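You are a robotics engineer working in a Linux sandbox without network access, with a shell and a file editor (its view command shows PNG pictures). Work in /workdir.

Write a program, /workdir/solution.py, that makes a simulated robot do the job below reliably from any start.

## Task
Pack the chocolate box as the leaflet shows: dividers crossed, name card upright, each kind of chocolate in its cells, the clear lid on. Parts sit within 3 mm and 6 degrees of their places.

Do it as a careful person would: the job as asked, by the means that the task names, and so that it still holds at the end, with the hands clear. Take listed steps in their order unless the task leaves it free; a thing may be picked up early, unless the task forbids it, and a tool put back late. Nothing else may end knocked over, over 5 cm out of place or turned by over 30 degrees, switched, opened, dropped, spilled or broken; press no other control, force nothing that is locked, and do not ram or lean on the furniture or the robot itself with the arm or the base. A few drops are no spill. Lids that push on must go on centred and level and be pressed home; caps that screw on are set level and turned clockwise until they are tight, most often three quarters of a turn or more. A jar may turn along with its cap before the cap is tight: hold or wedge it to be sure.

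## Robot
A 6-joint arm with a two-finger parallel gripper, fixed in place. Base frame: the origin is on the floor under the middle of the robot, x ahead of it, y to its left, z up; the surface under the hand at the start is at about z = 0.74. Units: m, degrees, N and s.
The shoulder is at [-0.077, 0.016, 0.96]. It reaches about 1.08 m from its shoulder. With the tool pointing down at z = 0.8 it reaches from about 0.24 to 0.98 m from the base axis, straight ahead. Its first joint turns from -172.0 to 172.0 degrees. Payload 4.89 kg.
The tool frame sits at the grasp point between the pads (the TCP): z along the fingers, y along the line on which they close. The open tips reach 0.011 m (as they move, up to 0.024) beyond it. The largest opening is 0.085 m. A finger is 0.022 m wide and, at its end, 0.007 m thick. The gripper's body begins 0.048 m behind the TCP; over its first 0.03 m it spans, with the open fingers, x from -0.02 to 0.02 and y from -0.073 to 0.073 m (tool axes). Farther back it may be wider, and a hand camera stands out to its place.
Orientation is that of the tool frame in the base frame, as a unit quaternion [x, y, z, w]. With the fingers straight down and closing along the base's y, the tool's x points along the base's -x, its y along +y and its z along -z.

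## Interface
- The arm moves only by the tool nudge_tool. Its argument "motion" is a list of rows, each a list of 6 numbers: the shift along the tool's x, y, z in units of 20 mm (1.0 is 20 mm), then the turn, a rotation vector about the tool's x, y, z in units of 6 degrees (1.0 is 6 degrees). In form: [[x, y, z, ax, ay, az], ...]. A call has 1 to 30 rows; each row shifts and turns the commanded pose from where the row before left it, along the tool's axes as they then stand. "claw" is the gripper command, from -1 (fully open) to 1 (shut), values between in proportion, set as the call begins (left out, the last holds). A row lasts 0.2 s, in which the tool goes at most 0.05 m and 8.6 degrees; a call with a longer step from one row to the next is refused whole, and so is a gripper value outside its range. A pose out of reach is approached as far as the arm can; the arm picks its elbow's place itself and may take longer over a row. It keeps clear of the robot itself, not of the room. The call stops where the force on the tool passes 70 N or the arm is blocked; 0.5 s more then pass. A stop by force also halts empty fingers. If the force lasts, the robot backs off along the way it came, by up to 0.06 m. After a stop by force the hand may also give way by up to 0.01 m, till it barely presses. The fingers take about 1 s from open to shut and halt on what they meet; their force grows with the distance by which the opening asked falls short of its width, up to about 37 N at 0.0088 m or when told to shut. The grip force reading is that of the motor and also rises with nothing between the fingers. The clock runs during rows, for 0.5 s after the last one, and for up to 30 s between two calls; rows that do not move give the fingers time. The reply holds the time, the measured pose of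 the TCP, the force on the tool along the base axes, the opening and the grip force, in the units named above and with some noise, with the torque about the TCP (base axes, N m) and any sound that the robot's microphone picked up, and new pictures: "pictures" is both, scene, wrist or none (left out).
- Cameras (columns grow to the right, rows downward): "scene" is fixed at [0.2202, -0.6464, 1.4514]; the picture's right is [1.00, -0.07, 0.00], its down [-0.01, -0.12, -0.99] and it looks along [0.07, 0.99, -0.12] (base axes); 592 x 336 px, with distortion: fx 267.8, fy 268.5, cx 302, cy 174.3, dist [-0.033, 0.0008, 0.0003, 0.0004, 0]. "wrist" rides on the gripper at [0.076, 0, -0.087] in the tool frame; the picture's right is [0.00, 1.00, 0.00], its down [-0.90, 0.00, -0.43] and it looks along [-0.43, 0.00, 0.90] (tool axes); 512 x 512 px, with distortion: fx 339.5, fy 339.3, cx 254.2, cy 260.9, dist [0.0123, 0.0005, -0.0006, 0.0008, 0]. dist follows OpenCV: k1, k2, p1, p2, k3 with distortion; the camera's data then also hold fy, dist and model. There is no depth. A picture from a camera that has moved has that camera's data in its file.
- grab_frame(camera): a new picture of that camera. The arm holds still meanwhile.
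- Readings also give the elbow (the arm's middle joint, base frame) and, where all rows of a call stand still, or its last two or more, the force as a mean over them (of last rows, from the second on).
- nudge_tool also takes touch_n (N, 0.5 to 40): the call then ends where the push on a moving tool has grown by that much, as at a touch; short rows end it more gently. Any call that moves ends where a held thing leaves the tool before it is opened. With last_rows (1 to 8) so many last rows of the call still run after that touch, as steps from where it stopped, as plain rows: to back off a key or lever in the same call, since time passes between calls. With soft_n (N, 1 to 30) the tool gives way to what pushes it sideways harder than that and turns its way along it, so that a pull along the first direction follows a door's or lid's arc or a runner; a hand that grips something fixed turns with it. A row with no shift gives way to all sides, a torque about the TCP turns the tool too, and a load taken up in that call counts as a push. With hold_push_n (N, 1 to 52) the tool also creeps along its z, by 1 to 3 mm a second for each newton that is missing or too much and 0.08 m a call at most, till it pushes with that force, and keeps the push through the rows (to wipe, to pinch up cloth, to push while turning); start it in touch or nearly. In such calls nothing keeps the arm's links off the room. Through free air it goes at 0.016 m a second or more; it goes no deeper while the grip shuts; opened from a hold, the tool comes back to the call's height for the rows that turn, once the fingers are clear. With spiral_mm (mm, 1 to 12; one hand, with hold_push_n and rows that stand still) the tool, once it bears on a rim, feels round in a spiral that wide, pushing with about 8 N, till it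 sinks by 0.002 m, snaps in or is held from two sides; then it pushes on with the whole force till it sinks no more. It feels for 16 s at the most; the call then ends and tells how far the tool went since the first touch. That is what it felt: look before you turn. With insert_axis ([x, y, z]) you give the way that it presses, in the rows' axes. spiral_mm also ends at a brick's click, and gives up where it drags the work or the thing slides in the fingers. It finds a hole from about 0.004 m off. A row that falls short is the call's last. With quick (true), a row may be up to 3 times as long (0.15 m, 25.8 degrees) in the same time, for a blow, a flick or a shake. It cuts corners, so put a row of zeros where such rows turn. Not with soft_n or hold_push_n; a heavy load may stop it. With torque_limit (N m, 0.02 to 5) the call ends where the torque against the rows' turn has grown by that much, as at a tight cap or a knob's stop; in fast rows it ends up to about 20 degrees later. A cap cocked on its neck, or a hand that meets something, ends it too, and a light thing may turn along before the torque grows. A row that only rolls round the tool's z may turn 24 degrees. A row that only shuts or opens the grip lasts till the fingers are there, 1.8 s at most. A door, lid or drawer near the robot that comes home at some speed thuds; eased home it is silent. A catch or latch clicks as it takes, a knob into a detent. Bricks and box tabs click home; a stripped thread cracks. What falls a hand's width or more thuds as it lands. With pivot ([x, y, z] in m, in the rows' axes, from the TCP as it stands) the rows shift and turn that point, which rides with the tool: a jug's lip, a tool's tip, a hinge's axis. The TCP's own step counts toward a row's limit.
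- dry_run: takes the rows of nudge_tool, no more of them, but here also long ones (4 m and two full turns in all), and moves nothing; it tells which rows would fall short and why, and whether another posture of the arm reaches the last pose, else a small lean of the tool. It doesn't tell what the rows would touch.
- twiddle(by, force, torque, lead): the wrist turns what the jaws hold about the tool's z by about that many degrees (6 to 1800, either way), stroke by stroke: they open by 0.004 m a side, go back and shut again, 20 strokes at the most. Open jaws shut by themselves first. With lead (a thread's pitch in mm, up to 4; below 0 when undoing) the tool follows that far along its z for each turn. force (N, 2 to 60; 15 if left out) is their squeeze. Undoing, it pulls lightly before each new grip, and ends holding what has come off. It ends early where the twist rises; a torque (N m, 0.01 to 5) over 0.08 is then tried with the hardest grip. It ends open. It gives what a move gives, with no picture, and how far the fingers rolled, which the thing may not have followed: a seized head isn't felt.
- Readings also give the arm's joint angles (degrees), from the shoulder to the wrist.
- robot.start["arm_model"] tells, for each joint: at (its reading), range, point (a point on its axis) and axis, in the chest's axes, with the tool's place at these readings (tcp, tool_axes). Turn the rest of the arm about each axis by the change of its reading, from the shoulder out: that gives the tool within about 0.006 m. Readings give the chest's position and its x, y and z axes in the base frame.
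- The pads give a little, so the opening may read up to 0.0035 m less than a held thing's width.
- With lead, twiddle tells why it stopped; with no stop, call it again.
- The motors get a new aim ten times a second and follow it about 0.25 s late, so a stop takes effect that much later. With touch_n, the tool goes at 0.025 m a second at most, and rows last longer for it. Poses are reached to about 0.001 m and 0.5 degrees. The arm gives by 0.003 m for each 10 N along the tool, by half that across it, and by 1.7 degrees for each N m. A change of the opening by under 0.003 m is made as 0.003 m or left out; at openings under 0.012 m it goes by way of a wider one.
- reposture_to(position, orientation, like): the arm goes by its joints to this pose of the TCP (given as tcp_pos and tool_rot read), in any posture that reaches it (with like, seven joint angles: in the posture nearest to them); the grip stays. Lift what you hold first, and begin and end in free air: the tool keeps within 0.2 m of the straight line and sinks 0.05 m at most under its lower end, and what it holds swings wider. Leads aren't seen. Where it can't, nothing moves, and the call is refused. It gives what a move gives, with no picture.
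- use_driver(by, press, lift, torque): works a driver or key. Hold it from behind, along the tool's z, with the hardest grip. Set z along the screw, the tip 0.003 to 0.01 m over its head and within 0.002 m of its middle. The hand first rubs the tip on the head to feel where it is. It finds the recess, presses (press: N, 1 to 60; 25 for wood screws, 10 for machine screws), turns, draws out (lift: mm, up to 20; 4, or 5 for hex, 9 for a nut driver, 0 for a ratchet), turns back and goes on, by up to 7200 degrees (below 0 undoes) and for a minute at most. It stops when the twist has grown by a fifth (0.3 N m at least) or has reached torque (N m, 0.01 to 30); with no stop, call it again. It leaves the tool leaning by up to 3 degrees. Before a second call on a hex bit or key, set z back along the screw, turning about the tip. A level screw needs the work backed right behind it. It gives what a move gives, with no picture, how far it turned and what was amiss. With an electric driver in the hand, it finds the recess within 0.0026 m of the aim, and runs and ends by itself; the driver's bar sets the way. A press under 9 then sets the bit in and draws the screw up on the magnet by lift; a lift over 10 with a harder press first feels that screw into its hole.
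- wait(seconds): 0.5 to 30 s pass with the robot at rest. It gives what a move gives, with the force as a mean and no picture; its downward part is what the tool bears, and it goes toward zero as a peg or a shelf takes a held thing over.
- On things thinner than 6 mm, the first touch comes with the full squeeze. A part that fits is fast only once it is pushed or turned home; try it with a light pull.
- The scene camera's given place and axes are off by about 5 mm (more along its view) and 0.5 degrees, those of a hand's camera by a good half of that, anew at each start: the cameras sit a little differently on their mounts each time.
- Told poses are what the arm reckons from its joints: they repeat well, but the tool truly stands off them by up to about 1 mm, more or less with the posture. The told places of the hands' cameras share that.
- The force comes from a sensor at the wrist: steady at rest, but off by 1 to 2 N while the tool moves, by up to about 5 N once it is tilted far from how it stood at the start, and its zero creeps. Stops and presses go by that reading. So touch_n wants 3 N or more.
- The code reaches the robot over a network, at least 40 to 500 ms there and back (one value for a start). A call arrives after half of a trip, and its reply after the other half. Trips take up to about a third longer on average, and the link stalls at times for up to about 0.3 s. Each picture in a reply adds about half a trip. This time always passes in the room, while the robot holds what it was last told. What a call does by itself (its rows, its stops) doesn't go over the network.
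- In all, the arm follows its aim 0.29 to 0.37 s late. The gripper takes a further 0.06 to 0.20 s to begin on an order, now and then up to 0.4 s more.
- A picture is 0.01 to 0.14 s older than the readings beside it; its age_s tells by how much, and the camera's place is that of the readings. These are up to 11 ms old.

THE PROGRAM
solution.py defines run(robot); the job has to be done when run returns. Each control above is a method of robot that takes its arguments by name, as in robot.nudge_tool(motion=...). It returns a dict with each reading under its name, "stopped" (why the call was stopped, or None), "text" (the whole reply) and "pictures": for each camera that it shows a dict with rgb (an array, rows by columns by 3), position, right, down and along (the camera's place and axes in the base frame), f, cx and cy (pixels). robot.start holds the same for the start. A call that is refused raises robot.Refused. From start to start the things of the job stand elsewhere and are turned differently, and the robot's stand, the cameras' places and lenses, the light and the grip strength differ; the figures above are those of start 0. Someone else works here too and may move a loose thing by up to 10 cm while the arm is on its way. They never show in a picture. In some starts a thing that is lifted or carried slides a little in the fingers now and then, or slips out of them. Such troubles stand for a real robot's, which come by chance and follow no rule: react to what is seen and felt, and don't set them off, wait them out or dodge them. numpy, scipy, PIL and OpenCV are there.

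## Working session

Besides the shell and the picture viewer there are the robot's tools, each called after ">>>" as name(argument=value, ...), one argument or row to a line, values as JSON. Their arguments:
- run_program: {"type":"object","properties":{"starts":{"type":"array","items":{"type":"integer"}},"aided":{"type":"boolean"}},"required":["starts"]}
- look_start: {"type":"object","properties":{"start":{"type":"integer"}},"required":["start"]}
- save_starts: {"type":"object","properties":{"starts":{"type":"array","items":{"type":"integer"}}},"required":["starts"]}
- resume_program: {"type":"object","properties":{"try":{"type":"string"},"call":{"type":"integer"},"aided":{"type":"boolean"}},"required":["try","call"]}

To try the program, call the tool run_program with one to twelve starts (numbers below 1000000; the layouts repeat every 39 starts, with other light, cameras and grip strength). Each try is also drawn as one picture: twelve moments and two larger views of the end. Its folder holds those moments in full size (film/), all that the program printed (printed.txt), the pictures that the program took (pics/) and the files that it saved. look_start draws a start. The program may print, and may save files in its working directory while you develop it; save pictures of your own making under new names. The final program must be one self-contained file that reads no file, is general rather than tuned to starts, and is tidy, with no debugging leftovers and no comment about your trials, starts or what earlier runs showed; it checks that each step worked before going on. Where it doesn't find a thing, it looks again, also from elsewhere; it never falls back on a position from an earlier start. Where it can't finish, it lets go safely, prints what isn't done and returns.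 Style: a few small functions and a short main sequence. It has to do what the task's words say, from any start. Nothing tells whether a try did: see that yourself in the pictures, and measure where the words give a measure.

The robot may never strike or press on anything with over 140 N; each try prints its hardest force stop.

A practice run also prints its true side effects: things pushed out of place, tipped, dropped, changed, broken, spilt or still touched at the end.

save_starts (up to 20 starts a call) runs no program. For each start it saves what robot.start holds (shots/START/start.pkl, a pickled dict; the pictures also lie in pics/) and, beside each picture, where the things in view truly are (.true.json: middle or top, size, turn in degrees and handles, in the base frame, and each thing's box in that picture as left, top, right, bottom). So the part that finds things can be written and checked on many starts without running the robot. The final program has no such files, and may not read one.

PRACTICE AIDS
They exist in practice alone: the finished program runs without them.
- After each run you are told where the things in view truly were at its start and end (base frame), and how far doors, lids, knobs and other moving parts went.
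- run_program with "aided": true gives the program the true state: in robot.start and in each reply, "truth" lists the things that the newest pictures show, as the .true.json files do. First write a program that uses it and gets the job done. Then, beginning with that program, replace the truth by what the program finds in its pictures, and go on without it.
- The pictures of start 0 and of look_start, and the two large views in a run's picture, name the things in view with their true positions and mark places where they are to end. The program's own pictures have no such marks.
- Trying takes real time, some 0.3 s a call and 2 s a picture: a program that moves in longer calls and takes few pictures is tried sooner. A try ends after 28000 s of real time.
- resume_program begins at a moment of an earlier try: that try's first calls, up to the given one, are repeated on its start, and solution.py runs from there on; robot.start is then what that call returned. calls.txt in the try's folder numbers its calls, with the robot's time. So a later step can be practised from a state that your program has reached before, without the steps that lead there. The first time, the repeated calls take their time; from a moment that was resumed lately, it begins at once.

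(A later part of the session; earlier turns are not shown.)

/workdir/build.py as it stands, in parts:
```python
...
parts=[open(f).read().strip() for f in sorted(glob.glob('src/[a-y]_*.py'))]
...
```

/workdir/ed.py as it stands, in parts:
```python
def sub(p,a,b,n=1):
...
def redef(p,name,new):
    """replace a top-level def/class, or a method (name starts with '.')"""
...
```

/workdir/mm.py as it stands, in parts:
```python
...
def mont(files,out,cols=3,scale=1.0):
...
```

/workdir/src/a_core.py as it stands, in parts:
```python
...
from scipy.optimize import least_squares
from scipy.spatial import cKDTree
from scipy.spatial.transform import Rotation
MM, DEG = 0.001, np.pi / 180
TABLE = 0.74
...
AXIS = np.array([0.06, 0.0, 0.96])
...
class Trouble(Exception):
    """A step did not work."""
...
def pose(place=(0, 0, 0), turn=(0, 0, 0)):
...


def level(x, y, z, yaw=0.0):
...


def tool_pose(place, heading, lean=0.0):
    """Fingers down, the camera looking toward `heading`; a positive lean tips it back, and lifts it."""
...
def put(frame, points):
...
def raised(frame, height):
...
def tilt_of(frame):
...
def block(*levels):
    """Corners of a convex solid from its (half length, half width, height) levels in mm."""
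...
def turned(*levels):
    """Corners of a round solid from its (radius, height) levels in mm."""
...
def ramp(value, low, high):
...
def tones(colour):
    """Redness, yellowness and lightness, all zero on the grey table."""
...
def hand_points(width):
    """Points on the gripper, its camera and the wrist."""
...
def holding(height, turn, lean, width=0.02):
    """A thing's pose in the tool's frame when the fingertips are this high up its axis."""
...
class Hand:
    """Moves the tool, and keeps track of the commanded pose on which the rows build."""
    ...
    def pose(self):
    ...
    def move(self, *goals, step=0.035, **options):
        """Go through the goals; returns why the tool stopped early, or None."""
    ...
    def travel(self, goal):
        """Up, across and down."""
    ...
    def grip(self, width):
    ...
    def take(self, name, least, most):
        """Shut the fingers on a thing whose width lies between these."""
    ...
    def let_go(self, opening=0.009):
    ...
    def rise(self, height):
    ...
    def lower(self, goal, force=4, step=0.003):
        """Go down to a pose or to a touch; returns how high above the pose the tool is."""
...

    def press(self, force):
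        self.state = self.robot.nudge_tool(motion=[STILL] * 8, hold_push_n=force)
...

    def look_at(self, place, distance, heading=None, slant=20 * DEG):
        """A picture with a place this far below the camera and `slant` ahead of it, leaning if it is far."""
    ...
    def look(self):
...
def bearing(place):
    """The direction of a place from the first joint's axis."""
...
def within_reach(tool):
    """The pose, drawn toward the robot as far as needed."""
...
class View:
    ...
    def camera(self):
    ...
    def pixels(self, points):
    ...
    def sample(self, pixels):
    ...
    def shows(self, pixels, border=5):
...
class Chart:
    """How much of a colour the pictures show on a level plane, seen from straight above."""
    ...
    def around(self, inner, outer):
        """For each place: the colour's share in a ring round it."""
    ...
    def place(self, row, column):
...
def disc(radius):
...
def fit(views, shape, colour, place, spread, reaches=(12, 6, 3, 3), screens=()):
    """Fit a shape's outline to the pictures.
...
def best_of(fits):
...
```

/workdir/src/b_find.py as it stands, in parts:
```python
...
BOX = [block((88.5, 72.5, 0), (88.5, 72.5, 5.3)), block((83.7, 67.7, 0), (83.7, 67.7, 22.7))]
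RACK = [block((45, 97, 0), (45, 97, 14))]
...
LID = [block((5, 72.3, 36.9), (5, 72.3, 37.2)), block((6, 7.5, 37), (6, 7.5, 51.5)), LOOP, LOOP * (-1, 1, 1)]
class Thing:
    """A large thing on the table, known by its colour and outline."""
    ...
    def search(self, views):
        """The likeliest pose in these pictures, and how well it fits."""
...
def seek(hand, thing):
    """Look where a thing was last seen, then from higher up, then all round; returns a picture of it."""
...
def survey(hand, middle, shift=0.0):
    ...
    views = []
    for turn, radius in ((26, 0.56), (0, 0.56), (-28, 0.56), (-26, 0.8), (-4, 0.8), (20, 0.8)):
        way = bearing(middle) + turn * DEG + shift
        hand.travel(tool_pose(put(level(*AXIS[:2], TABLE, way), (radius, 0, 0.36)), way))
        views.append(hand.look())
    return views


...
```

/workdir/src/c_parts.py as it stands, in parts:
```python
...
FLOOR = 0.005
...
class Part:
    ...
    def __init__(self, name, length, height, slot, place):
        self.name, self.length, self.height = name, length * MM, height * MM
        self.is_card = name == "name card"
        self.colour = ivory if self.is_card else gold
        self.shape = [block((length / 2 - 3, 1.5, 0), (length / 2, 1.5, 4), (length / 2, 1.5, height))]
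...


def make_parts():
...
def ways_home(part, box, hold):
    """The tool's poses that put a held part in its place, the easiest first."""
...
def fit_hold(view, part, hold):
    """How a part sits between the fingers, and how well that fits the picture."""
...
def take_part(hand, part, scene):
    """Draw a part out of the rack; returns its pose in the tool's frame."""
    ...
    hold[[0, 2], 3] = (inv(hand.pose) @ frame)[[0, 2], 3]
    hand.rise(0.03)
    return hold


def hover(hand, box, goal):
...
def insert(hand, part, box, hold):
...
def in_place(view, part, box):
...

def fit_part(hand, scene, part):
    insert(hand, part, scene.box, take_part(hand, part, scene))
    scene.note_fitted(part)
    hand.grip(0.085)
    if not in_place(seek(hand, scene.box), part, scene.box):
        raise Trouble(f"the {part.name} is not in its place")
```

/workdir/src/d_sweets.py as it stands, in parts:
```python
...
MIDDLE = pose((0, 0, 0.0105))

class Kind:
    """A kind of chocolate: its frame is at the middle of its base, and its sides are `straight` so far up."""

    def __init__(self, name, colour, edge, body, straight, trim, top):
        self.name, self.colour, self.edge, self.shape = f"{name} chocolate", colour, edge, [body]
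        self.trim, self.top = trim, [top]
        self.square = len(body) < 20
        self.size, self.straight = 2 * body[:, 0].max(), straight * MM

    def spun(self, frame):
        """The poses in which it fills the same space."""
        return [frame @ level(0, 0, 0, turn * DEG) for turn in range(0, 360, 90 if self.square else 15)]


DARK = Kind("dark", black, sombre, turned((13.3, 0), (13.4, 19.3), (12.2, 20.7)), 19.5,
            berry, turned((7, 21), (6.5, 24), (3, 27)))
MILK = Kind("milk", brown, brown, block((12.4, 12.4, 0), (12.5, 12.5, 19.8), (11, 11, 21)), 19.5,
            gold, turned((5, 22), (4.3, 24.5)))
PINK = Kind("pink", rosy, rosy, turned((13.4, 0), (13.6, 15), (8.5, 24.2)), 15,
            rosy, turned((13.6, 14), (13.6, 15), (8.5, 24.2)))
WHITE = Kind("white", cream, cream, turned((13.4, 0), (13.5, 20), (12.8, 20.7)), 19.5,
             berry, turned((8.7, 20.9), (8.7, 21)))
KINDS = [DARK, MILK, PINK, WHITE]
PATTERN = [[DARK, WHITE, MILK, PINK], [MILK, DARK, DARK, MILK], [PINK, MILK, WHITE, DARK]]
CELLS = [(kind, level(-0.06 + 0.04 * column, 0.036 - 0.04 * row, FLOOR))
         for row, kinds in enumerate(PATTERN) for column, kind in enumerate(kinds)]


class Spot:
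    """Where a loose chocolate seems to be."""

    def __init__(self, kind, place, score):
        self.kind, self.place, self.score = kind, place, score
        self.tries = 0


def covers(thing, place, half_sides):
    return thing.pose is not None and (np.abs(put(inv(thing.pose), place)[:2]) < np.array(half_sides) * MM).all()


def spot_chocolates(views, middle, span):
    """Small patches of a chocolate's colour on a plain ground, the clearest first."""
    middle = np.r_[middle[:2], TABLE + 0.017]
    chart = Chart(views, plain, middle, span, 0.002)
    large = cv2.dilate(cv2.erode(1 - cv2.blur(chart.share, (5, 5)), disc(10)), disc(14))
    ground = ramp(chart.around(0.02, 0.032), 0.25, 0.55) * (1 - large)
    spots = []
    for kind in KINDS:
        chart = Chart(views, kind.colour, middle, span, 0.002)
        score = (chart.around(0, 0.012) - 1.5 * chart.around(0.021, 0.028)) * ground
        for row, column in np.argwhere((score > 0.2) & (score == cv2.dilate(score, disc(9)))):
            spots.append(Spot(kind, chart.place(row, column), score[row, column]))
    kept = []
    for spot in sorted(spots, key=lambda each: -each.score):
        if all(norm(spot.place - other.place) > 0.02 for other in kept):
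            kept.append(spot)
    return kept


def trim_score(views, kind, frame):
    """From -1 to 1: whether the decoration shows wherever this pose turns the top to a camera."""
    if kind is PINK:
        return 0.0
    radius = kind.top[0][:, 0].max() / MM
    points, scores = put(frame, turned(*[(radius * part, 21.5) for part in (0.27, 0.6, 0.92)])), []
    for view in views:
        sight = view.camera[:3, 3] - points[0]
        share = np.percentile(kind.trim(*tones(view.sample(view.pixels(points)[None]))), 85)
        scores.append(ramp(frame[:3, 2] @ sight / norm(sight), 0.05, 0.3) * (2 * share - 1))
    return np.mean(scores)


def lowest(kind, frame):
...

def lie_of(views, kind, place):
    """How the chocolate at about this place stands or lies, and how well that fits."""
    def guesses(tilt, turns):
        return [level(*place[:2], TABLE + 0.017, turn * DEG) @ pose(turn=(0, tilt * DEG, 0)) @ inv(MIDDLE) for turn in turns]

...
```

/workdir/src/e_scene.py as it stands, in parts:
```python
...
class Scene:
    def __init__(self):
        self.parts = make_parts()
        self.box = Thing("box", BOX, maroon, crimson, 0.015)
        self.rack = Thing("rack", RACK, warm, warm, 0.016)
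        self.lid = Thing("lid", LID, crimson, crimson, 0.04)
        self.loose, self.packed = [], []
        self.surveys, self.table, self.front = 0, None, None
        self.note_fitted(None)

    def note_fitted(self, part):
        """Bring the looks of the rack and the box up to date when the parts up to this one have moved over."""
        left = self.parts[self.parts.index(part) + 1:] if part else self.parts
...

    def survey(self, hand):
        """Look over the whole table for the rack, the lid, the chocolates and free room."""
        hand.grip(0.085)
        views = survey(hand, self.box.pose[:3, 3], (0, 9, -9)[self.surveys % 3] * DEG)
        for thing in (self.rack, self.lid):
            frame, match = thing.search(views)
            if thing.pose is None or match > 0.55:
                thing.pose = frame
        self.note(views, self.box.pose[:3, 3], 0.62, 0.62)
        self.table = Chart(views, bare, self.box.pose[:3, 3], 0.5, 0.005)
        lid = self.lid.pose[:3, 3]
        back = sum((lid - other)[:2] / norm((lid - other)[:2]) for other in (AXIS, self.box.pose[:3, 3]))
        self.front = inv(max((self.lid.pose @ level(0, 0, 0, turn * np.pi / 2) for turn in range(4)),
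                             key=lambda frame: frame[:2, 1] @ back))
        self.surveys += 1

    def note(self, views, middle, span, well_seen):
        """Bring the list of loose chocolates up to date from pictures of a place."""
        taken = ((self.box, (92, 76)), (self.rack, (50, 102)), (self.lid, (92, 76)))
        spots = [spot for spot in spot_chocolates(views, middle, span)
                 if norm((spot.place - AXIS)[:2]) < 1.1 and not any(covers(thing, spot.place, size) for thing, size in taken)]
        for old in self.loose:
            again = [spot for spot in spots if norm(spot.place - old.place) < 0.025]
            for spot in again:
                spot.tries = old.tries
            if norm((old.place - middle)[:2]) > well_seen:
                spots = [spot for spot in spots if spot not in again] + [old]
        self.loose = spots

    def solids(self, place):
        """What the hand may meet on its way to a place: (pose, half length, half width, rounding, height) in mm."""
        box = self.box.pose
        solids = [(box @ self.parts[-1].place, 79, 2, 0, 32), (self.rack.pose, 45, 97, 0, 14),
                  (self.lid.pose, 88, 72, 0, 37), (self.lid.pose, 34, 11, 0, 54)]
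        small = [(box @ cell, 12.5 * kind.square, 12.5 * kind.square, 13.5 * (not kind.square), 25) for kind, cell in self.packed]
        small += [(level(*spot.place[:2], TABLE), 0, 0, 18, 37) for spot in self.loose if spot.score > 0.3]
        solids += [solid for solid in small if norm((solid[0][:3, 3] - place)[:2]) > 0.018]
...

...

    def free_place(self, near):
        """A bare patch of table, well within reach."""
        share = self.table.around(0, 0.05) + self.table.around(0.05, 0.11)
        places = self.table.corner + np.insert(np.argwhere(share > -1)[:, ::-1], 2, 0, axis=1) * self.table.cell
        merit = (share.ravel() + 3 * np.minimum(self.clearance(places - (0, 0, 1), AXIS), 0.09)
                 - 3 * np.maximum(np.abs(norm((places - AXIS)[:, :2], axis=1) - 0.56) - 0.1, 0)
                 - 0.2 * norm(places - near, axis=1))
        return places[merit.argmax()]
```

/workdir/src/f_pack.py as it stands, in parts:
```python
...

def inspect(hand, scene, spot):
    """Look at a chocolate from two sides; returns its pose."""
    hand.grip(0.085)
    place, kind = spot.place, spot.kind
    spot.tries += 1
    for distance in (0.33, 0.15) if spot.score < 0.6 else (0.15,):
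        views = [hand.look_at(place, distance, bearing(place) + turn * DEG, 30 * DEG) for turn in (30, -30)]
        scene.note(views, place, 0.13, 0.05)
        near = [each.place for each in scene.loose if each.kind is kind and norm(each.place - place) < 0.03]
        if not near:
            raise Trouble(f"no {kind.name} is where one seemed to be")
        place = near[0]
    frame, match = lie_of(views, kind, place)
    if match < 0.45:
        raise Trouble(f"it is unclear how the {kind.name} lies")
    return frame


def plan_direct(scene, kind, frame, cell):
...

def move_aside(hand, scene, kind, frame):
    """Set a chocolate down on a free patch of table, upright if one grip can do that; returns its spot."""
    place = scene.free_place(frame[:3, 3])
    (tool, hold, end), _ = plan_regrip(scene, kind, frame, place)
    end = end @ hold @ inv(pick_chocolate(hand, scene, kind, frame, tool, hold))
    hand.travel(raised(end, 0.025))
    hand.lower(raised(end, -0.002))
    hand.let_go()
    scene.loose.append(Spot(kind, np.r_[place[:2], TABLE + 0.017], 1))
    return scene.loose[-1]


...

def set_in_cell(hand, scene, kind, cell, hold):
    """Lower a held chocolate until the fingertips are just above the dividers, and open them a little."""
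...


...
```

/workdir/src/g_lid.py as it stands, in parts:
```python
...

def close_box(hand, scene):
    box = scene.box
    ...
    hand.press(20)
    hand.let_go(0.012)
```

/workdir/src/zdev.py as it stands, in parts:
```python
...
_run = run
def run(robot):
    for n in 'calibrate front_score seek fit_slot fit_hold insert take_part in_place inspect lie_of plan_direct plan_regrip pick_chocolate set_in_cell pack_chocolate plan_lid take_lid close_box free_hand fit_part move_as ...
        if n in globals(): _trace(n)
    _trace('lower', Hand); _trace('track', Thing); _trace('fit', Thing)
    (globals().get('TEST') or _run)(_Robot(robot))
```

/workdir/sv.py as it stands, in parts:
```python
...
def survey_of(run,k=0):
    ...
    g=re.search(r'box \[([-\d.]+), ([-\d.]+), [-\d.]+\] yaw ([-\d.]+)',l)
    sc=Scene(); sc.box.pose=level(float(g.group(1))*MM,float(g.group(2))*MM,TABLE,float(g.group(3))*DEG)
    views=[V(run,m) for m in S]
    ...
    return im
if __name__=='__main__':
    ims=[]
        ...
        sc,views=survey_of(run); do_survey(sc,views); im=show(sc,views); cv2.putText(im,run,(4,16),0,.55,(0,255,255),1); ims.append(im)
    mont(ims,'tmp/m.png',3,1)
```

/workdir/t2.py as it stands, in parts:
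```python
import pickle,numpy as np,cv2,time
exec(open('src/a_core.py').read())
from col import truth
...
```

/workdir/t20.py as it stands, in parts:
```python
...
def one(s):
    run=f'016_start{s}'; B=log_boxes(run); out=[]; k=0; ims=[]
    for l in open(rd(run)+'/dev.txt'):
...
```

```bash
cd /workdir && cp -r src tmp/src_016b && cat > e1.py <<'E'
from ed import *
sub('b_find.py','''    for turn, radius in ((26, 0.56), (0, 0.56), (-28, 0.56), (-26, 0.8), (-4, 0.8), (20, 0.8)):
        way = bearing(middle) + turn * DEG + shift
        hand.travel(tool_pose(put(level(*AXIS[:2], TABLE, way), (radius, 0, 0.36)), way))
        views.append(hand.look())
''','''    for radius, lean, turns in ((0.54, 0, (26, 0, -28)), (0.77, -12, (-26, -4, 20))):
        for way in bearing(middle) + np.array(turns) * DEG + shift:
            hand.travel(tool_pose(put(level(*AXIS[:2], TABLE, way), (radius, 0, 0.36)), way, lean * DEG))
            views.append(hand.look())
''')
# sweets
sub('d_sweets.py','''             berry, turned((8.7, 20.9), (8.7, 21)))''','''             berry, turned((8.7, 20.9), (8.7, 21)))''')
redef('d_sweets.py','Kind','''
class Kind:
    """A kind of chocolate: its frame is at the middle of its base, and its sides are `straight` so far up.

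    `trim` is the colour and radius of its decoration, `top` the colour and shape that it shows in a cell.
    """

    def __init__(self, name, colour, edge, body, straight, trim, top):
        self.name, self.colour, self.edge, self.shape = f"{name} chocolate", colour, edge, [body]
        self.trim, self.top = trim, top
        self.square = len(body) < 20
        self.size, self.straight = 2 * body[:, 0].max(), straight * MM

    def spun(self, frame):
        """The poses in which it fills the same space."""
        return [frame @ level(0, 0, 0, turn * DEG) for turn in range(0, 360, 90 if self.square else 15)]
''')
s=open('src/d_sweets.py').read()
a=s.index('DARK = Kind('); b=s.index('def covers')
s=s[:a]+'''DARK = Kind("dark", black, sombre, turned((13.3, 0), (13.4, 19.3), (12.2, 20.7)), 19.5,
            (berry, 7), (berry, turned((7, 21), (6.5, 24), (3, 27))))
MILK = Kind("milk", brown, brown, block((12.4, 12.4, 0), (12.5, 12.5, 19.8), (11, 11, 21)), 19.5,
            (gold, 5), (gold, turned((5, 22), (4.3, 24.5))))
PINK = Kind("pink", rosy, rosy, turned((13.4, 0), (13.6, 15), (8.5, 24.2)), 15,
            None, (rosy, turned((13.6, 14), (13.6, 15), (8.5, 24.2))))
WHITE = Kind("white", cream, cream, turned((13.4, 0), (13.5, 20), (12.8, 20.7)), 19.5,
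             (berry, 8.7), (pale, turned((13.5, 15), (13.5, 20), (12.8, 20.7))))
PATTERN = [[DARK, WHITE, MILK, PINK], [MILK, DARK, DARK, MILK], [PINK, MILK, WHITE, DARK]]


class Cell:
    """A chocolate's place in the box; the rows are counted from the back."""

    def __init__(self, row, column):
        self.kind, self.filled = PATTERN[row][column], False
        self.place = level(-0.06 + 0.04 * column, 0.036 - 0.04 * row, FLOOR)


class Spot:
    """Where a loose chocolate seems to be, and how clearly it shows."""

    def __init__(self, kind, place, score):
        self.kind, self.place, self.score = kind, place, score


'''+s[b:]
open('src/d_sweets.py','w').write(s)
redef('d_sweets.py','spot_chocolates','''
def spot_chocolates(views, middle, span):
    """Small patches of a chocolate's colour on a plain ground, the clearest first."""
    middle = np.r_[middle[:2], TABLE + 0.017]
    chart = Chart(views, plain, middle, span, 0.002)
    large = cv2.dilate(cv2.erode(1 - cv2.blur(chart.share, (5, 5)), disc(10)), disc(14))
    ground = ramp(chart.around(0.02, 0.032), 0.25, 0.55) * (1 - large)
    peaks, spots = [], []
    for kind in (DARK, MILK, PINK, WHITE):
        chart = Chart(views, kind.colour, middle, span, 0.002)
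        share = chart.around(0, 0.012)
        score = (share - 1.5 * chart.around(0.021, 0.028)) * ground
        for at in map(tuple, np.argwhere((score > 0.2) & (score == cv2.dilate(score, disc(9))))):
            peaks.append((score[at] + share[at], Spot(kind, chart.place(*at), score[at])))
    for _, spot in sorted(peaks, key=lambda each: -each[0]):
        if all(norm(spot.place - other.place) > 0.02 for other in spots):
            spots.append(spot)
    return spots
''')
redef('d_sweets.py','trim_score','''
def trim_score(views, kind, frame):
    """From -1 to 1: whether the decoration shows wherever this pose turns the top to a camera."""
    if kind.trim is None:
        return 0.0
    colour, radius = kind.trim
    points, scores = put(frame, turned(*[(radius * part, 21.5) for part in (0.27, 0.6, 0.92)])), []
    for view in views:
        sight = view.camera[:3, 3] - points[0]
        share = np.percentile(colour(*tones(view.sample(view.pixels(points)[None]))), 85)
        scores.append(ramp(frame[:3, 2] @ sight / norm(sight), 0.05, 0.3) * (2 * share - 1))
    return np.mean(scores)
''')
# scene
redef('e_scene.py','.__init__','''
    def __init__(self):
        self.parts = make_parts()
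        self.cells = [Cell(row, column) for row in range(3) for column in range(4)]
        self.box = Thing("box", BOX, maroon, crimson, 0.015)
        self.rack = Thing("rack", RACK, warm, warm, 0.016)
        self.lid = Thing("lid", LID, crimson, crimson, 0.04)
        self.loose, self.visited, self.on_table = [], [], []
        self.surveys, self.table, self.front, self.contents = 0, None, None, None
        self.note_taken(None)
''')
sub('e_scene.py','def note_fitted','def note_taken')
redef('e_scene.py','.survey','''
    def survey(self, hand):
        """Look over the whole table for the rack, the lid, the chocolates and free room."""
        hand.grip(0.085)
        views = survey(hand, self.box.pose[:3, 3], (0, 9, -9)[self.surveys % 3] * DEG)
        self.surveys += 1
        if self.front is None:
            self.find_front(hand, views)
        self.table = Chart(views, bare, self.box.pose[:3, 3], 0.5, 0.005)
        self.note(views, self.box.pose[:3, 3], 0.62, 0.62)
        self.on_table += [spot.place for spot in self.loose if spot.score > 0.7]

    def find_front(self, hand, views):
        """Find the rack and the lid; the lid lies square to the table, on the line behind which the leaflets stand."""
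        for thing in (self.lid, self.rack):
            frame, match = thing.search(views)
            thing.pose = frame if match > 0.3 else None
            seek(hand, thing)
            self.on_table += list(put(thing.pose, block((45, 70, 0))))
        lid = self.lid.pose[:3, 3]
        back = sum((lid - other)[:2] / norm((lid - other)[:2]) for other in (AXIS, self.box.pose[:3, 3]))
        self.front = inv(max((self.lid.pose @ level(0, 0, 0, turn * np.pi / 2) for turn in range(4)),
                             key=lambda frame: frame[:2, 1] @ back))
''')
redef('e_scene.py','.note','''
    def note(self, views, middle, span, well_seen):
        """Bring the list of loose chocolates up to date from pictures of a place."""
        taken = ((self.box, (92, 76)), (self.rack, (50, 102)), (self.lid, (92, 76)))
        self.loose = [spot for spot in self.loose if norm((spot.place - middle)[:2]) > well_seen]
        for spot in spot_chocolates(views, middle, span):
            spot.score *= ramp(put(self.front, spot.place)[1], 0.08, 0.02)
            known = any(norm(spot.place - other.place) < 0.02 for other in self.loose)
            hidden = any(covers(thing, spot.place, size) for thing, size in taken)
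            if spot.score > 0.15 and norm((spot.place - AXIS)[:2]) < 1.15 and not known and not hidden:
                self.loose.append(spot)

    def likeliest(self, kind):
        """The most promising spot of a kind and its promise, which falls with each visit to it."""
        promises = [(spot, spot.score * 0.8 ** sum(norm(spot.place - place) < 0.025 for place in self.visited))
                    for spot in self.loose if spot.kind is kind]
        return best_of(promises + [(None, 0)])
''')
sub('e_scene.py','''        small = [(box @ cell, 12.5 * kind.square, 12.5 * kind.square, 13.5 * (not kind.square), 25) for kind, cell in self.packed]
''','''        small = [(box @ cell.place, *((12.5, 12.5, 0) if cell.kind.square else (0, 0, 13.5)), 25)
                 for cell in self.cells if cell.filled]
''')
redef('e_scene.py','.free_place','''
    def free_place(self, near):
        """A bare patch of table amid the things on it, well within reach."""
        share = self.table.around(0, 0.05) + self.table.around(0.05, 0.11)
        places = self.table.corner + np.insert(np.argwhere(share > -1)[:, ::-1], 2, 0, axis=1) * self.table.cell
        amid = Delaunay(np.array(self.on_table)[:, :2]).find_simplex(places[:, :2]) >= 0
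        merit = (share.ravel() + 12 * np.minimum(self.clearance(places - (0, 0, 1), AXIS), 0.07)
                 - 3 * np.maximum(np.abs(norm((places - AXIS)[:, :2], axis=1) - 0.56) - 0.1, 0)
                 - 0.2 * norm(places - near, axis=1) - 5 * np.maximum(put(self.front, places)[:, 1] + 0.2, 0))
        return places[amid][merit[amid].argmax()]
''')
sub('a_core.py','from scipy.spatial import cKDTree','from scipy.spatial import Delaunay')
E
python e1.py && grep -n "cKDTree\|KINDS\|CELLS\|note_fitted\|\.tries" src/*.py; cat > t22.py <<'E'
from sv import *
from multiprocessing import Pool
def one(s):
    run=f'016_start{s}'; sc,views=survey_of(run); t=''
    g=sc.survey.__func__.__globals__
    def sk(h,th):
        pass
    g['seek']=sk
    for th in (sc.lid,sc.rack): t+=f' {th.name} {th.search(views)[1]:.2f}'
    do_survey(sc,views); im=show(sc,views)
    ch=Chart(views,bare,np.r_[sc.box.pose[:2,3]+(.08,.05),TABLE+.017],.5,.002)
    px=lambda p:(int((p[0]-ch.corner[0])/ch.cell),len(im)-1-int((p[1]-ch.corner[1])/ch.cell))
    f=sc.free_place(sc.box.pose[:3,3]+(.2,0,0)); cv2.circle(im,px(f),25,(255,0,255),2)
    cv2.putText(im,run,(4,16),0,.55,(0,255,255),1)
    return f'{s}{t} clear {sc.clearance(f[None]-(0,0,1),AXIS)[0]:.3f} n {sorted([round(float(x.score),2) for x in sc.loose])[::-1][9:15]}',im
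if __name__=='__main__':
    O=Pool(2).map(one,range(100,112))
    for t,_ in O: print(t)
    mont([o[1] for o in O],'tmp/m.png',4,.75)
E
python t22.py
```

```text
src/c_parts.py:118:    scene.note_fitted(part)
src/f_pack.py:7:    spot.tries += 1
src/f_pack.py:83:    if not any(spot.kind is kind and spot.tries < 4 for spot in scene.loose):
src/f_pack.py:88:    spot = max(spots, key=lambda each: each.score - 0.15 * each.tries)
src/y_main.py:31:    steps += [(kind.name, pack_chocolate, scene, kind, cell) for kind, cell in CELLS]
100 lid 0.99 rack 0.93 clear 0.054 n [0.87, 0.82, 0.52, 0.29, 0.28, 0.26]
101 lid 0.99 rack 0.92 clear 0.070 n [0.81, 0.75, 0.62, 0.4, 0.39, 0.37]
102 lid 0.99 rack 0.94 clear 0.044 n [0.67, 0.66, 0.6, 0.36, 0.35, 0.35]
103 lid 0.98 rack 0.94 clear 0.047 n [0.78, 0.68, 0.61, 0.24, 0.23, 0.21]
104 lid 0.98 rack 0.94 clear 0.071 n [0.79, 0.75, 0.69, 0.58, 0.4, 0.38]
105 lid 0.94 rack 0.93 clear 0.066 n [0.74, 0.74, 0.64, 0.34, 0.27, 0.27]
106 lid 0.99 rack 0.92 clear 0.089 n [0.81, 0.73, 0.67, 0.58, 0.52, 0.51]
107 lid 0.94 rack 0.90 clear 0.072 n [0.74, 0.72, 0.68, 0.29, 0.27, 0.27]
108 lid 0.99 rack 0.89 clear 0.050 n [0.64, 0.62, 0.56, 0.51, 0.23, 0.22]
109 lid 0.98 rack 0.92 clear 0.071 n [0.88, 0.87, 0.55, 0.46, 0.42, 0.37]
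110 lid 0.99 rack 0.90 clear 0.070 n [0.75, 0.7, 0.66, 0.62, 0.62, 0.52]
111 lid 0.99 rack 0.94 clear 0.074 n [0.78, 0.73, 0.62, 0.4, 0.38, 0.34]
```

View /workdir/tmp/m.png

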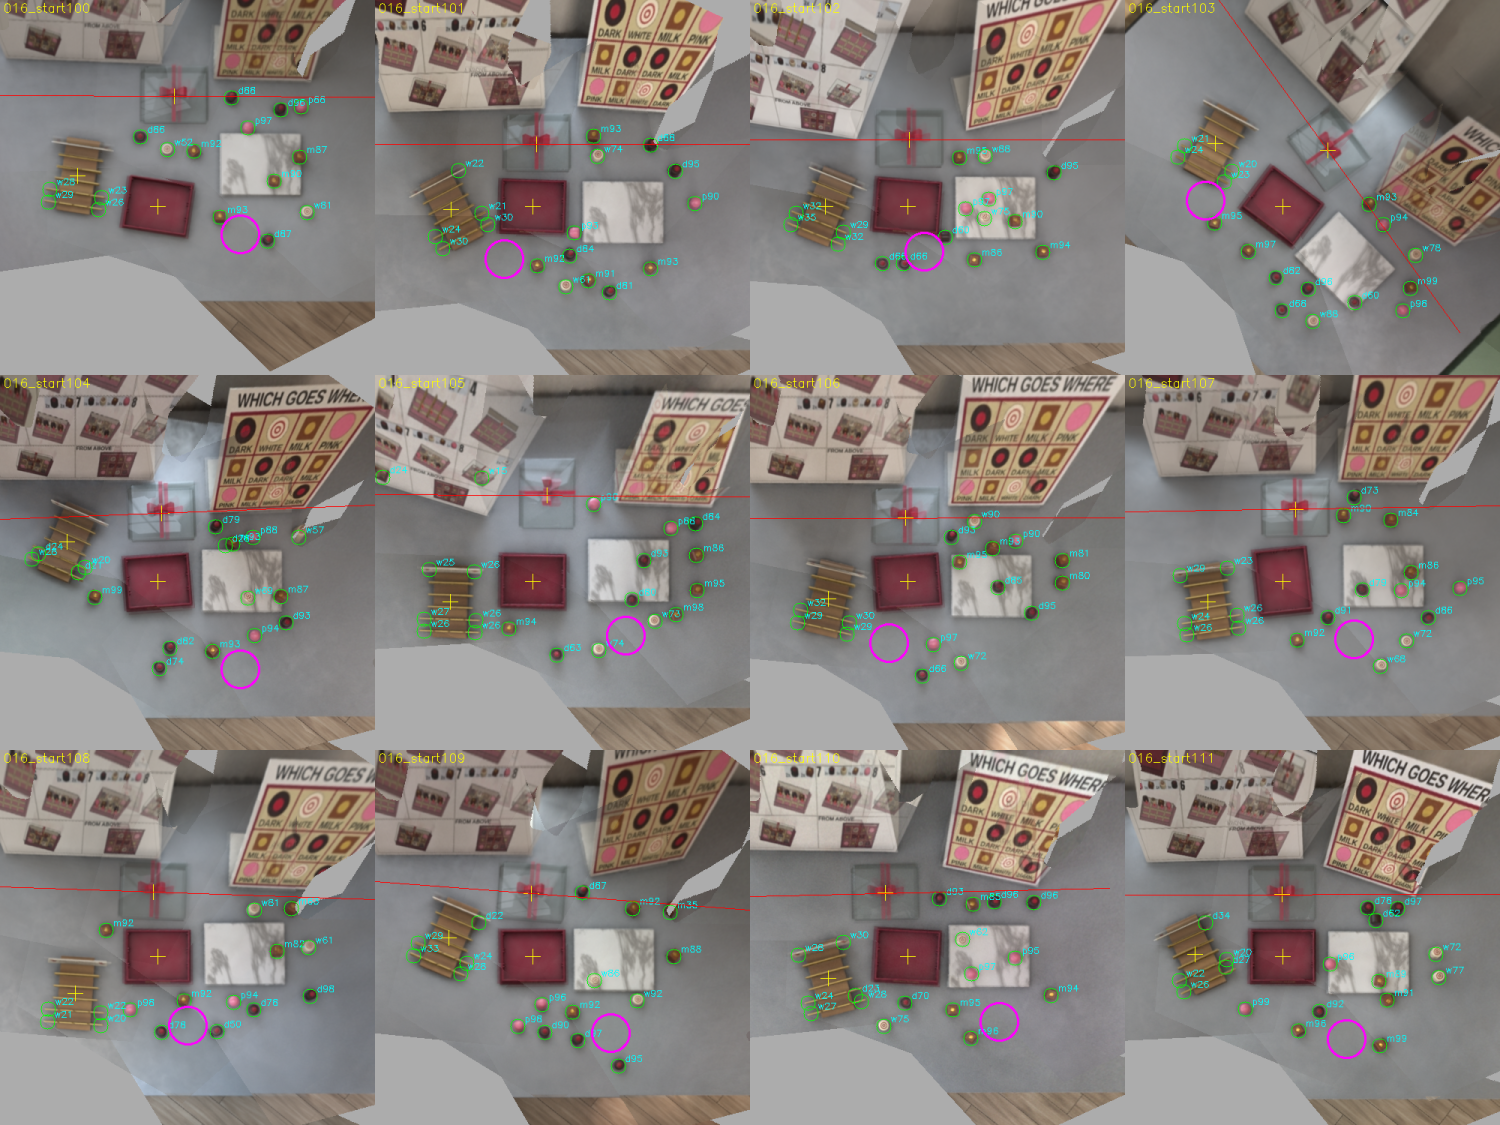

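```bash
cd /workdir && cat > e2.py <<'E'
from ed import *
redef('f_pack.py','inspect','''
def inspect(hand, scene, spot):
    """Look at a chocolate from two sides; returns its pose."""
    hand.grip(0.085)
    place, kind = spot.place, spot.kind
    scene.visited.append(place)
    for distance in (0.33, 0.15) if spot.score < 0.6 else (0.15,):
        views = [hand.look_at(place, distance, bearing(place) + turn * DEG, 30 * DEG) for turn in (30, -30)]
        scene.note(views, place, 0.16, 0.05)
        near = [each.place for each in scene.loose if each.kind is kind and norm(each.place - place) < 0.02]
        if not near:
            raise Trouble(f"no {kind.name} is where one seemed to be")
        place = near[0]
    frame, match = lie_of(views, kind, place)
    if match < 0.45:
        raise Trouble(f"it is unclear how the {kind.name} lies")
    return frame
''')
redef('f_pack.py','plan_direct','''
def plan_direct(scene, cell, frame):
    """The best grip that takes an upright chocolate straight to its cell: (tool, hold), merit."""
    kind, options = cell.kind, []
    for lean in np.array([0, -8, 8, -16, 16, -24, 24]) * DEG:
        hold = holding(kind.straight - 0.007, 0, lean)
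        tool, merit = scene.easiest(kind.spun(frame), hold, kind.size + 0.007)
        ease = scene.easiest(kind.spun(raised(scene.box.pose @ cell.place, 0.005)), hold, kind.size + 0.004)[1]
        options.append(((tool, hold), merit + min(ease, 1) - 12 * abs(lean)))
    return best_of(options)
''')
redef('f_pack.py','move_aside','''
def move_aside(hand, scene, kind, frame):
    """Set a chocolate down on a free patch of table, upright if one grip can do that; returns its spot."""
    place = scene.clear_patch(hand, frame[:3, 3])
    (tool, hold, end), _ = plan_regrip(scene, kind, frame, place)
    hand.set_down(end @ hold @ inv(pick_chocolate(hand, scene, kind, frame, tool, hold)))
    scene.loose.append(Spot(kind, np.r_[place[:2], TABLE + 0.017], 1))
    return scene.loose[-1]
''')
redef('f_pack.py','fetch','''
def fetch(hand, scene, cell):
    """Take a chocolate for a cell, upright; returns its pose in the tool's frame."""
    kind = cell.kind
    if scene.likeliest(kind)[1] < 0.42:
        scene.survey(hand)
    spot = scene.likeliest(kind)[0]
    if spot is None:
        raise Trouble(f"no {kind.name} is to be seen")
    for _ in range(4):
        frame = inspect(hand, scene, spot)
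        grip, merit = plan_direct(scene, cell, frame) if tilt_of(frame) < DEG else (None, -np.inf)
        if merit > -4:
            return pick_chocolate(hand, scene, kind, frame, *grip)
        spot = move_aside(hand, scene, kind, frame)
    raise Trouble(f"the {kind.name} will not stand upright")
''')
s=open('src/f_pack.py').read()
s=s[:s.index('def set_in_cell')]+'''def set_in_cell(hand, scene, cell, hold):
    """Lower a held chocolate until the fingertips are just above the dividers, and open them a little."""
    box, kind = scene.box, cell.kind
    end = scene.easiest(kind.spun(raised(box.pose @ cell.place, 0.005)), hold, kind.size + 0.004)[0]
    if end is None:
        raise Trouble("the box is out of reach")
    way = inv(box.pose) @ raised(end, TABLE + 0.0237 - put(end, hand_points(kind.size))[:, 2].min())
    hover(hand, box, raised(way, 0.035))
    hand.move(raised(box.pose @ way, 0.025), step=0.01)
    if hand.lower(box.pose @ way) > 0.005:
        raise Trouble(f"the {kind.name} does not go into its cell")
    hand.let_go(0.005)


def in_cell(view, box, cell):
    """Whether a picture shows the right chocolate upright in the middle of a cell."""
    colour, top = cell.kind.top
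    shift, match = fit([view], [top], colour, lambda n, _: box.pose @ cell.place @ level(*n, 0), (0.006, 0.006), (8, 4, 3))
    dbg('CELL', cell.kind.name, r3(cell.place[:2, 3]), r3(shift), round(match, 2))
    return match > 0.55 and norm(shift) < 0.0024


def contents(view, box):
    """The tones of the box seen from straight above, a millimetre to the pixel."""
    x, y = np.meshgrid(np.arange(-90, 91), np.arange(-75, 76))
    return tones(view.sample(view.pixels(put(box.pose, np.stack([x, y, 0 * x + 24], -1) * MM))))


def newcomer(view, scene, kind):
    """Where a chocolate's colour has appeared in the box since it was last in order, or None."""
    gain = kind.colour(*contents(view, scene.box)) - kind.colour(*scene.contents)
    _, most, _, (x, y) = cv2.minMaxLoc(cv2.filter2D(gain, -1, np.float32(disc(12) / disc(12).sum())))
    dbg('GAIN', kind.name, round(most, 2), x - 90, y - 75)
    return put(scene.box.pose, np.array([x - 90, y - 75, 24]) * MM) if most > 0.2 else None


def lift_out(hand, scene, kind, place):
    """Take a chocolate that lies amiss in the box by what shows of it above the dividers, and set it on the table."""
    patch = scene.clear_patch(hand, place)
    views = [hand.look_at(place, 0.17, bearing(place) + turn * DEG, 14 * DEG) for turn in (-75, 0, 75)]
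    frame, _ = best_of(lie_of(views, kind, place, height) for height in (0.018, 0.034))
    middle = put(frame, MIDDLE[:3, 3])
    tips = max(middle[2] - 0.004, TABLE + 0.022)
    frames = [level(*middle, turn * DEG) for turn in range(0, 360, 15)]
    tool, _ = scene.easiest(frames, holding(tips - middle[2], 0, 0), 0.038)
    hand.grip(0.038)
    hand.travel(raised(tool, 0.03))
    hand.lower(tool)
    if hand.state["stopped"]:
        hand.rise(0.001)
    hand.take(kind.name, 0.014, 0.036)
    hand.rise(0.03)
    hand.set_down(pose((*(patch - tool[:3, 3])[:2], 0)) @ raised(tool, TABLE + 0.012 - middle[2]), 0.015)
    scene.loose.append(Spot(kind, np.r_[patch[:2], TABLE + 0.017], 0.55))
    raise Trouble(f"a {kind.name} lay amiss in the box")


def review(hand, scene):
    """Check every filled cell and take out what lies amiss; returns the next cell to fill, or None."""
    box = scene.box
    hand.grip(0.085)
    view = seek(hand, box)
    for cell in [each for each in scene.cells if not each.filled][:1]:
        cell.filled = in_cell(view, box, cell)
        place = None if cell.filled else newcomer(view, scene, cell.kind)
        if place is not None:
            lift_out(hand, scene, cell.kind, place)
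    for cell in [each for each in scene.cells if each.filled and not in_cell(view, box, each)]:
        place = put(box.pose @ cell.place, (0, 0, 0.02))
        if not any(in_cell(hand.look_at(place, 0.2, bearing(place) + turn * DEG, 8 * DEG), box, cell) for turn in (0, 60)):
            cell.filled = False
            lift_out(hand, scene, cell.kind, place)
    scene.contents = contents(view, box)
    return next((cell for cell in scene.cells if not cell.filled), None)


def pack_chocolates(hand, scene):
    while cell := review(hand, scene):
        set_in_cell(hand, scene, cell, fetch(hand, scene, cell))
'''
open('src/f_pack.py','w').write(s)
sub('d_sweets.py','def lie_of(views, kind, place):','def lie_of(views, kind, place, height=0.017):')
sub('d_sweets.py','level(*place[:2], TABLE + 0.017, turn * DEG)','level(*place[:2], TABLE + height, turn * DEG)')
open('src/e_scene.py','a').write('''

    def clear_patch(self, hand, near):
        """A free place, chosen again after a look at it."""
        place = self.free_place(near)
        self.note([hand.look_at(place, 0.33)], place, 0.18, 0.1)
        return self.free_place(place)
''')
s=open('src/e_scene.py').read().replace('argmax()]\n\n\n    def clear','argmax()]\n\n    def clear'); open('src/e_scene.py','w').write(s)
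sub('e_scene.py','    def __init__(self):\n','    def __init__(self, start):\n')
sub('e_scene.py','self.on_table = [], [], []','self.on_table = [], [], [start]')
sub('a_core.py','''    def press(self, force):''','''    def set_down(self, goal, doubt=0.005):
        """Carry what is held to about this pose, feel for the surface under it and let go."""
        self.travel(within_reach(raised(goal, doubt + 0.015)))
        self.lower(raised(goal, -doubt), step=0.002)
        if not self.state["stopped"]:
            raise Trouble("there is nothing to set it down on")
        self.let_go()

    def press(self, force):''')
# parts
redef('c_parts.py','insert','''
def press_home(hand, part, box):
    """Press on a part's upper edge with the shut fingers."""
    hand.grip(0)
    tool = box.pose @ part.place @ inv(holding(part.height, 0, 0))
    tool = min((tool, tool @ level(0, 0, 0, np.pi)), key=roll_of)
    hand.travel(raised(tool, 0.015))
    high = hand.lower(raised(tool, -0.002), 6, 0.0015) - 0.002
    hand.rise(0.03)
    if high > 0.002:
        raise Trouble(f"the {part.name} stands too high")


def insert(hand, part, box, hold):
    """Lower a held part into its slots, trying a little to the sides if it meets something."""
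    for along, across in SIDESTEPS:
        view = hover(hand, box, raised(inv(box.pose) @ ways_home(part, box.pose, hold)[0], 0.026))
        hold, match = fit_hold(view, part, hold)
        if match < 0.4:
            raise Trouble(f"the {part.name} has turned in the fingers")
        home = ways_home(part, box.pose, hold @ level(along * MM, across * MM, 0))[0]
        hand.move(raised(home, 0.02), step=0.004)
        high = hand.lower(raised(home, -0.003), 6, 0.0015) - 0.003
        if high < 0.005:
            hand.let_go()
            return press_home(hand, part, box) if high > 0.0012 else None
        hand.move(raised(home, 0.026), step=0.006)
    raise Trouble(f"the {part.name} does not go into its slots")
''')
sub('c_parts.py','''34))
''','''34))
SIDESTEPS = ((0, 0), (0, 0.8), (0, -0.8), (1.2, 0), (-1.2, 0), (0, 1.6), (0, -1.6), (1.2, 0.8), (-1.2, -0.8),
             (1.2, -0.8), (-1.2, 0.8), (2.4, 0), (-2.4, 0))
''')
redef('c_parts.py','fit_part','''
def fit_part(hand, scene, part):
    box = scene.box
    hand.grip(0.085)
    if not (part.taken and in_place(seek(hand, box), part, box)):
        hold = take_part(hand, part, scene)
        scene.note_taken(part)
        insert(hand, part, box, hold)
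    hand.grip(0.085)
    view = seek(hand, box)
    if not in_place(view, part, box):
        raise Trouble(f"the {part.name} is not in its place")
    scene.contents = contents(view, box)
''')
sub('c_parts.py','''        self.is_card = name == "name card"
''','''        self.is_card, self.taken = name == "name card", False
''')
sub('c_parts.py','''    hand.rise(0.03)
    return hold''','''    part.taken = True
    scene.note_taken()
    hand.rise(0.03)
    return hold''')
sub('c_parts.py','''        hold = take_part(hand, part, scene)
        scene.note_taken(part)
        insert(hand, part, box, hold)
''','''        insert(hand, part, box, take_part(hand, part, scene))
''')
sub('e_scene.py','self.note_taken(None)','self.note_taken()')
sub('e_scene.py','''    def note_taken(self, part):
        """Bring the looks of the rack and the box up to date when the parts up to this one have moved over."""
        left = self.parts[self.parts.index(part) + 1:] if part else self.parts
        card = self.parts[-1]
''','''    def note_taken(self):
        """Bring the looks of the rack and the box up to date when a part has moved over."""
        left, card = [part for part in self.parts if not part.taken], self.parts[-1]
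''')
sub('g_lid.py','''    hand.let_go(0.012)
''','''    hand.let_go(0.012)
    hand.grip(0.085)
    if not lid_is_on(hand, scene):
        raise Trouble("the lid is not on")
''')
sub('g_lid.py','''def close_box(''','''def lid_is_on(hand, scene):
    home = scene.box.pose @ LID_HOMES[0]
    frame, match = scene.lid.fit([hand.look_at(home[:3, 3], 0.25)], home, 0.003, (8, 4, 3))
    return match > 0.7 and norm((frame - home)[:3, 3]) < 0.003


def close_box(''')
redef('y_main.py','persist','''
def persist(hand, tries, step, *things):
    """Do a step, taking it up afresh when it goes wrong."""
    for _ in range(tries):
        try:
            return step(hand, *things)
        except (Trouble, hand.robot.Refused) as trouble:
            print(f"Trying again: {trouble}")
            free_hand(hand)
    raise Trouble("too many tries failed")
''')
redef('y_main.py','run','''
def run(robot):
    hand = Hand(robot)
    scene = Scene(hand.pose[:3, 3])
    steps = [("finding the box", 5, calibrate, scene.box), ("finding the parts", 5, scene.survey)]
    steps += [(part.name, 8, fit_part, scene, part) for part in scene.parts]
    steps += [("chocolates", 30, pack_chocolates, scene), ("lid", 8, close_box, scene)]
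    try:
        while steps:
            persist(hand, *steps[0][1:])
            steps.pop(0)
        print("The box is packed.")
    except Trouble:
        print("Not done:", ", ".join(step[0] for step in steps))
''')
sub('zdev.py','pack_chocolate plan_lid','review lift_out newcomer press_home lid_is_on plan_lid')
E
python e2.py && sed -i 's/sc=Scene()/sc=Scene(M[0]["tool"][:3,3])/' sv.py && python build.py dev && python -m pyflakes solution.py; python --version; grep -n "in_place\|fit_hold" runs/016_start10[1-9]/dev.txt | grep -c False; grep -h -A8 "fit_hold" runs/016_start1*/dev.txt | grep "^ lower" | awk '{print $(NF-1)}' | sort -n | awk '{a[NR]=$1} END{for(i=1;i<=NR;i+=4) printf "%s ",a[i]; print a[NR]}'
```

```text
1372 lines
Python 3.13.15
0
0.0019 0.0026 0.0027 0.0027 0.0028 0.0028 0.0028 0.0028 0.0029 0.0029 0.0029 0.0030 0.0030 0.0031 0.0032 0.0032 0.0034 0.0050 0.0052 0.0065 0.0138 0.0203 0.0210 0.0217
python3.13: No module named pyflakes
```

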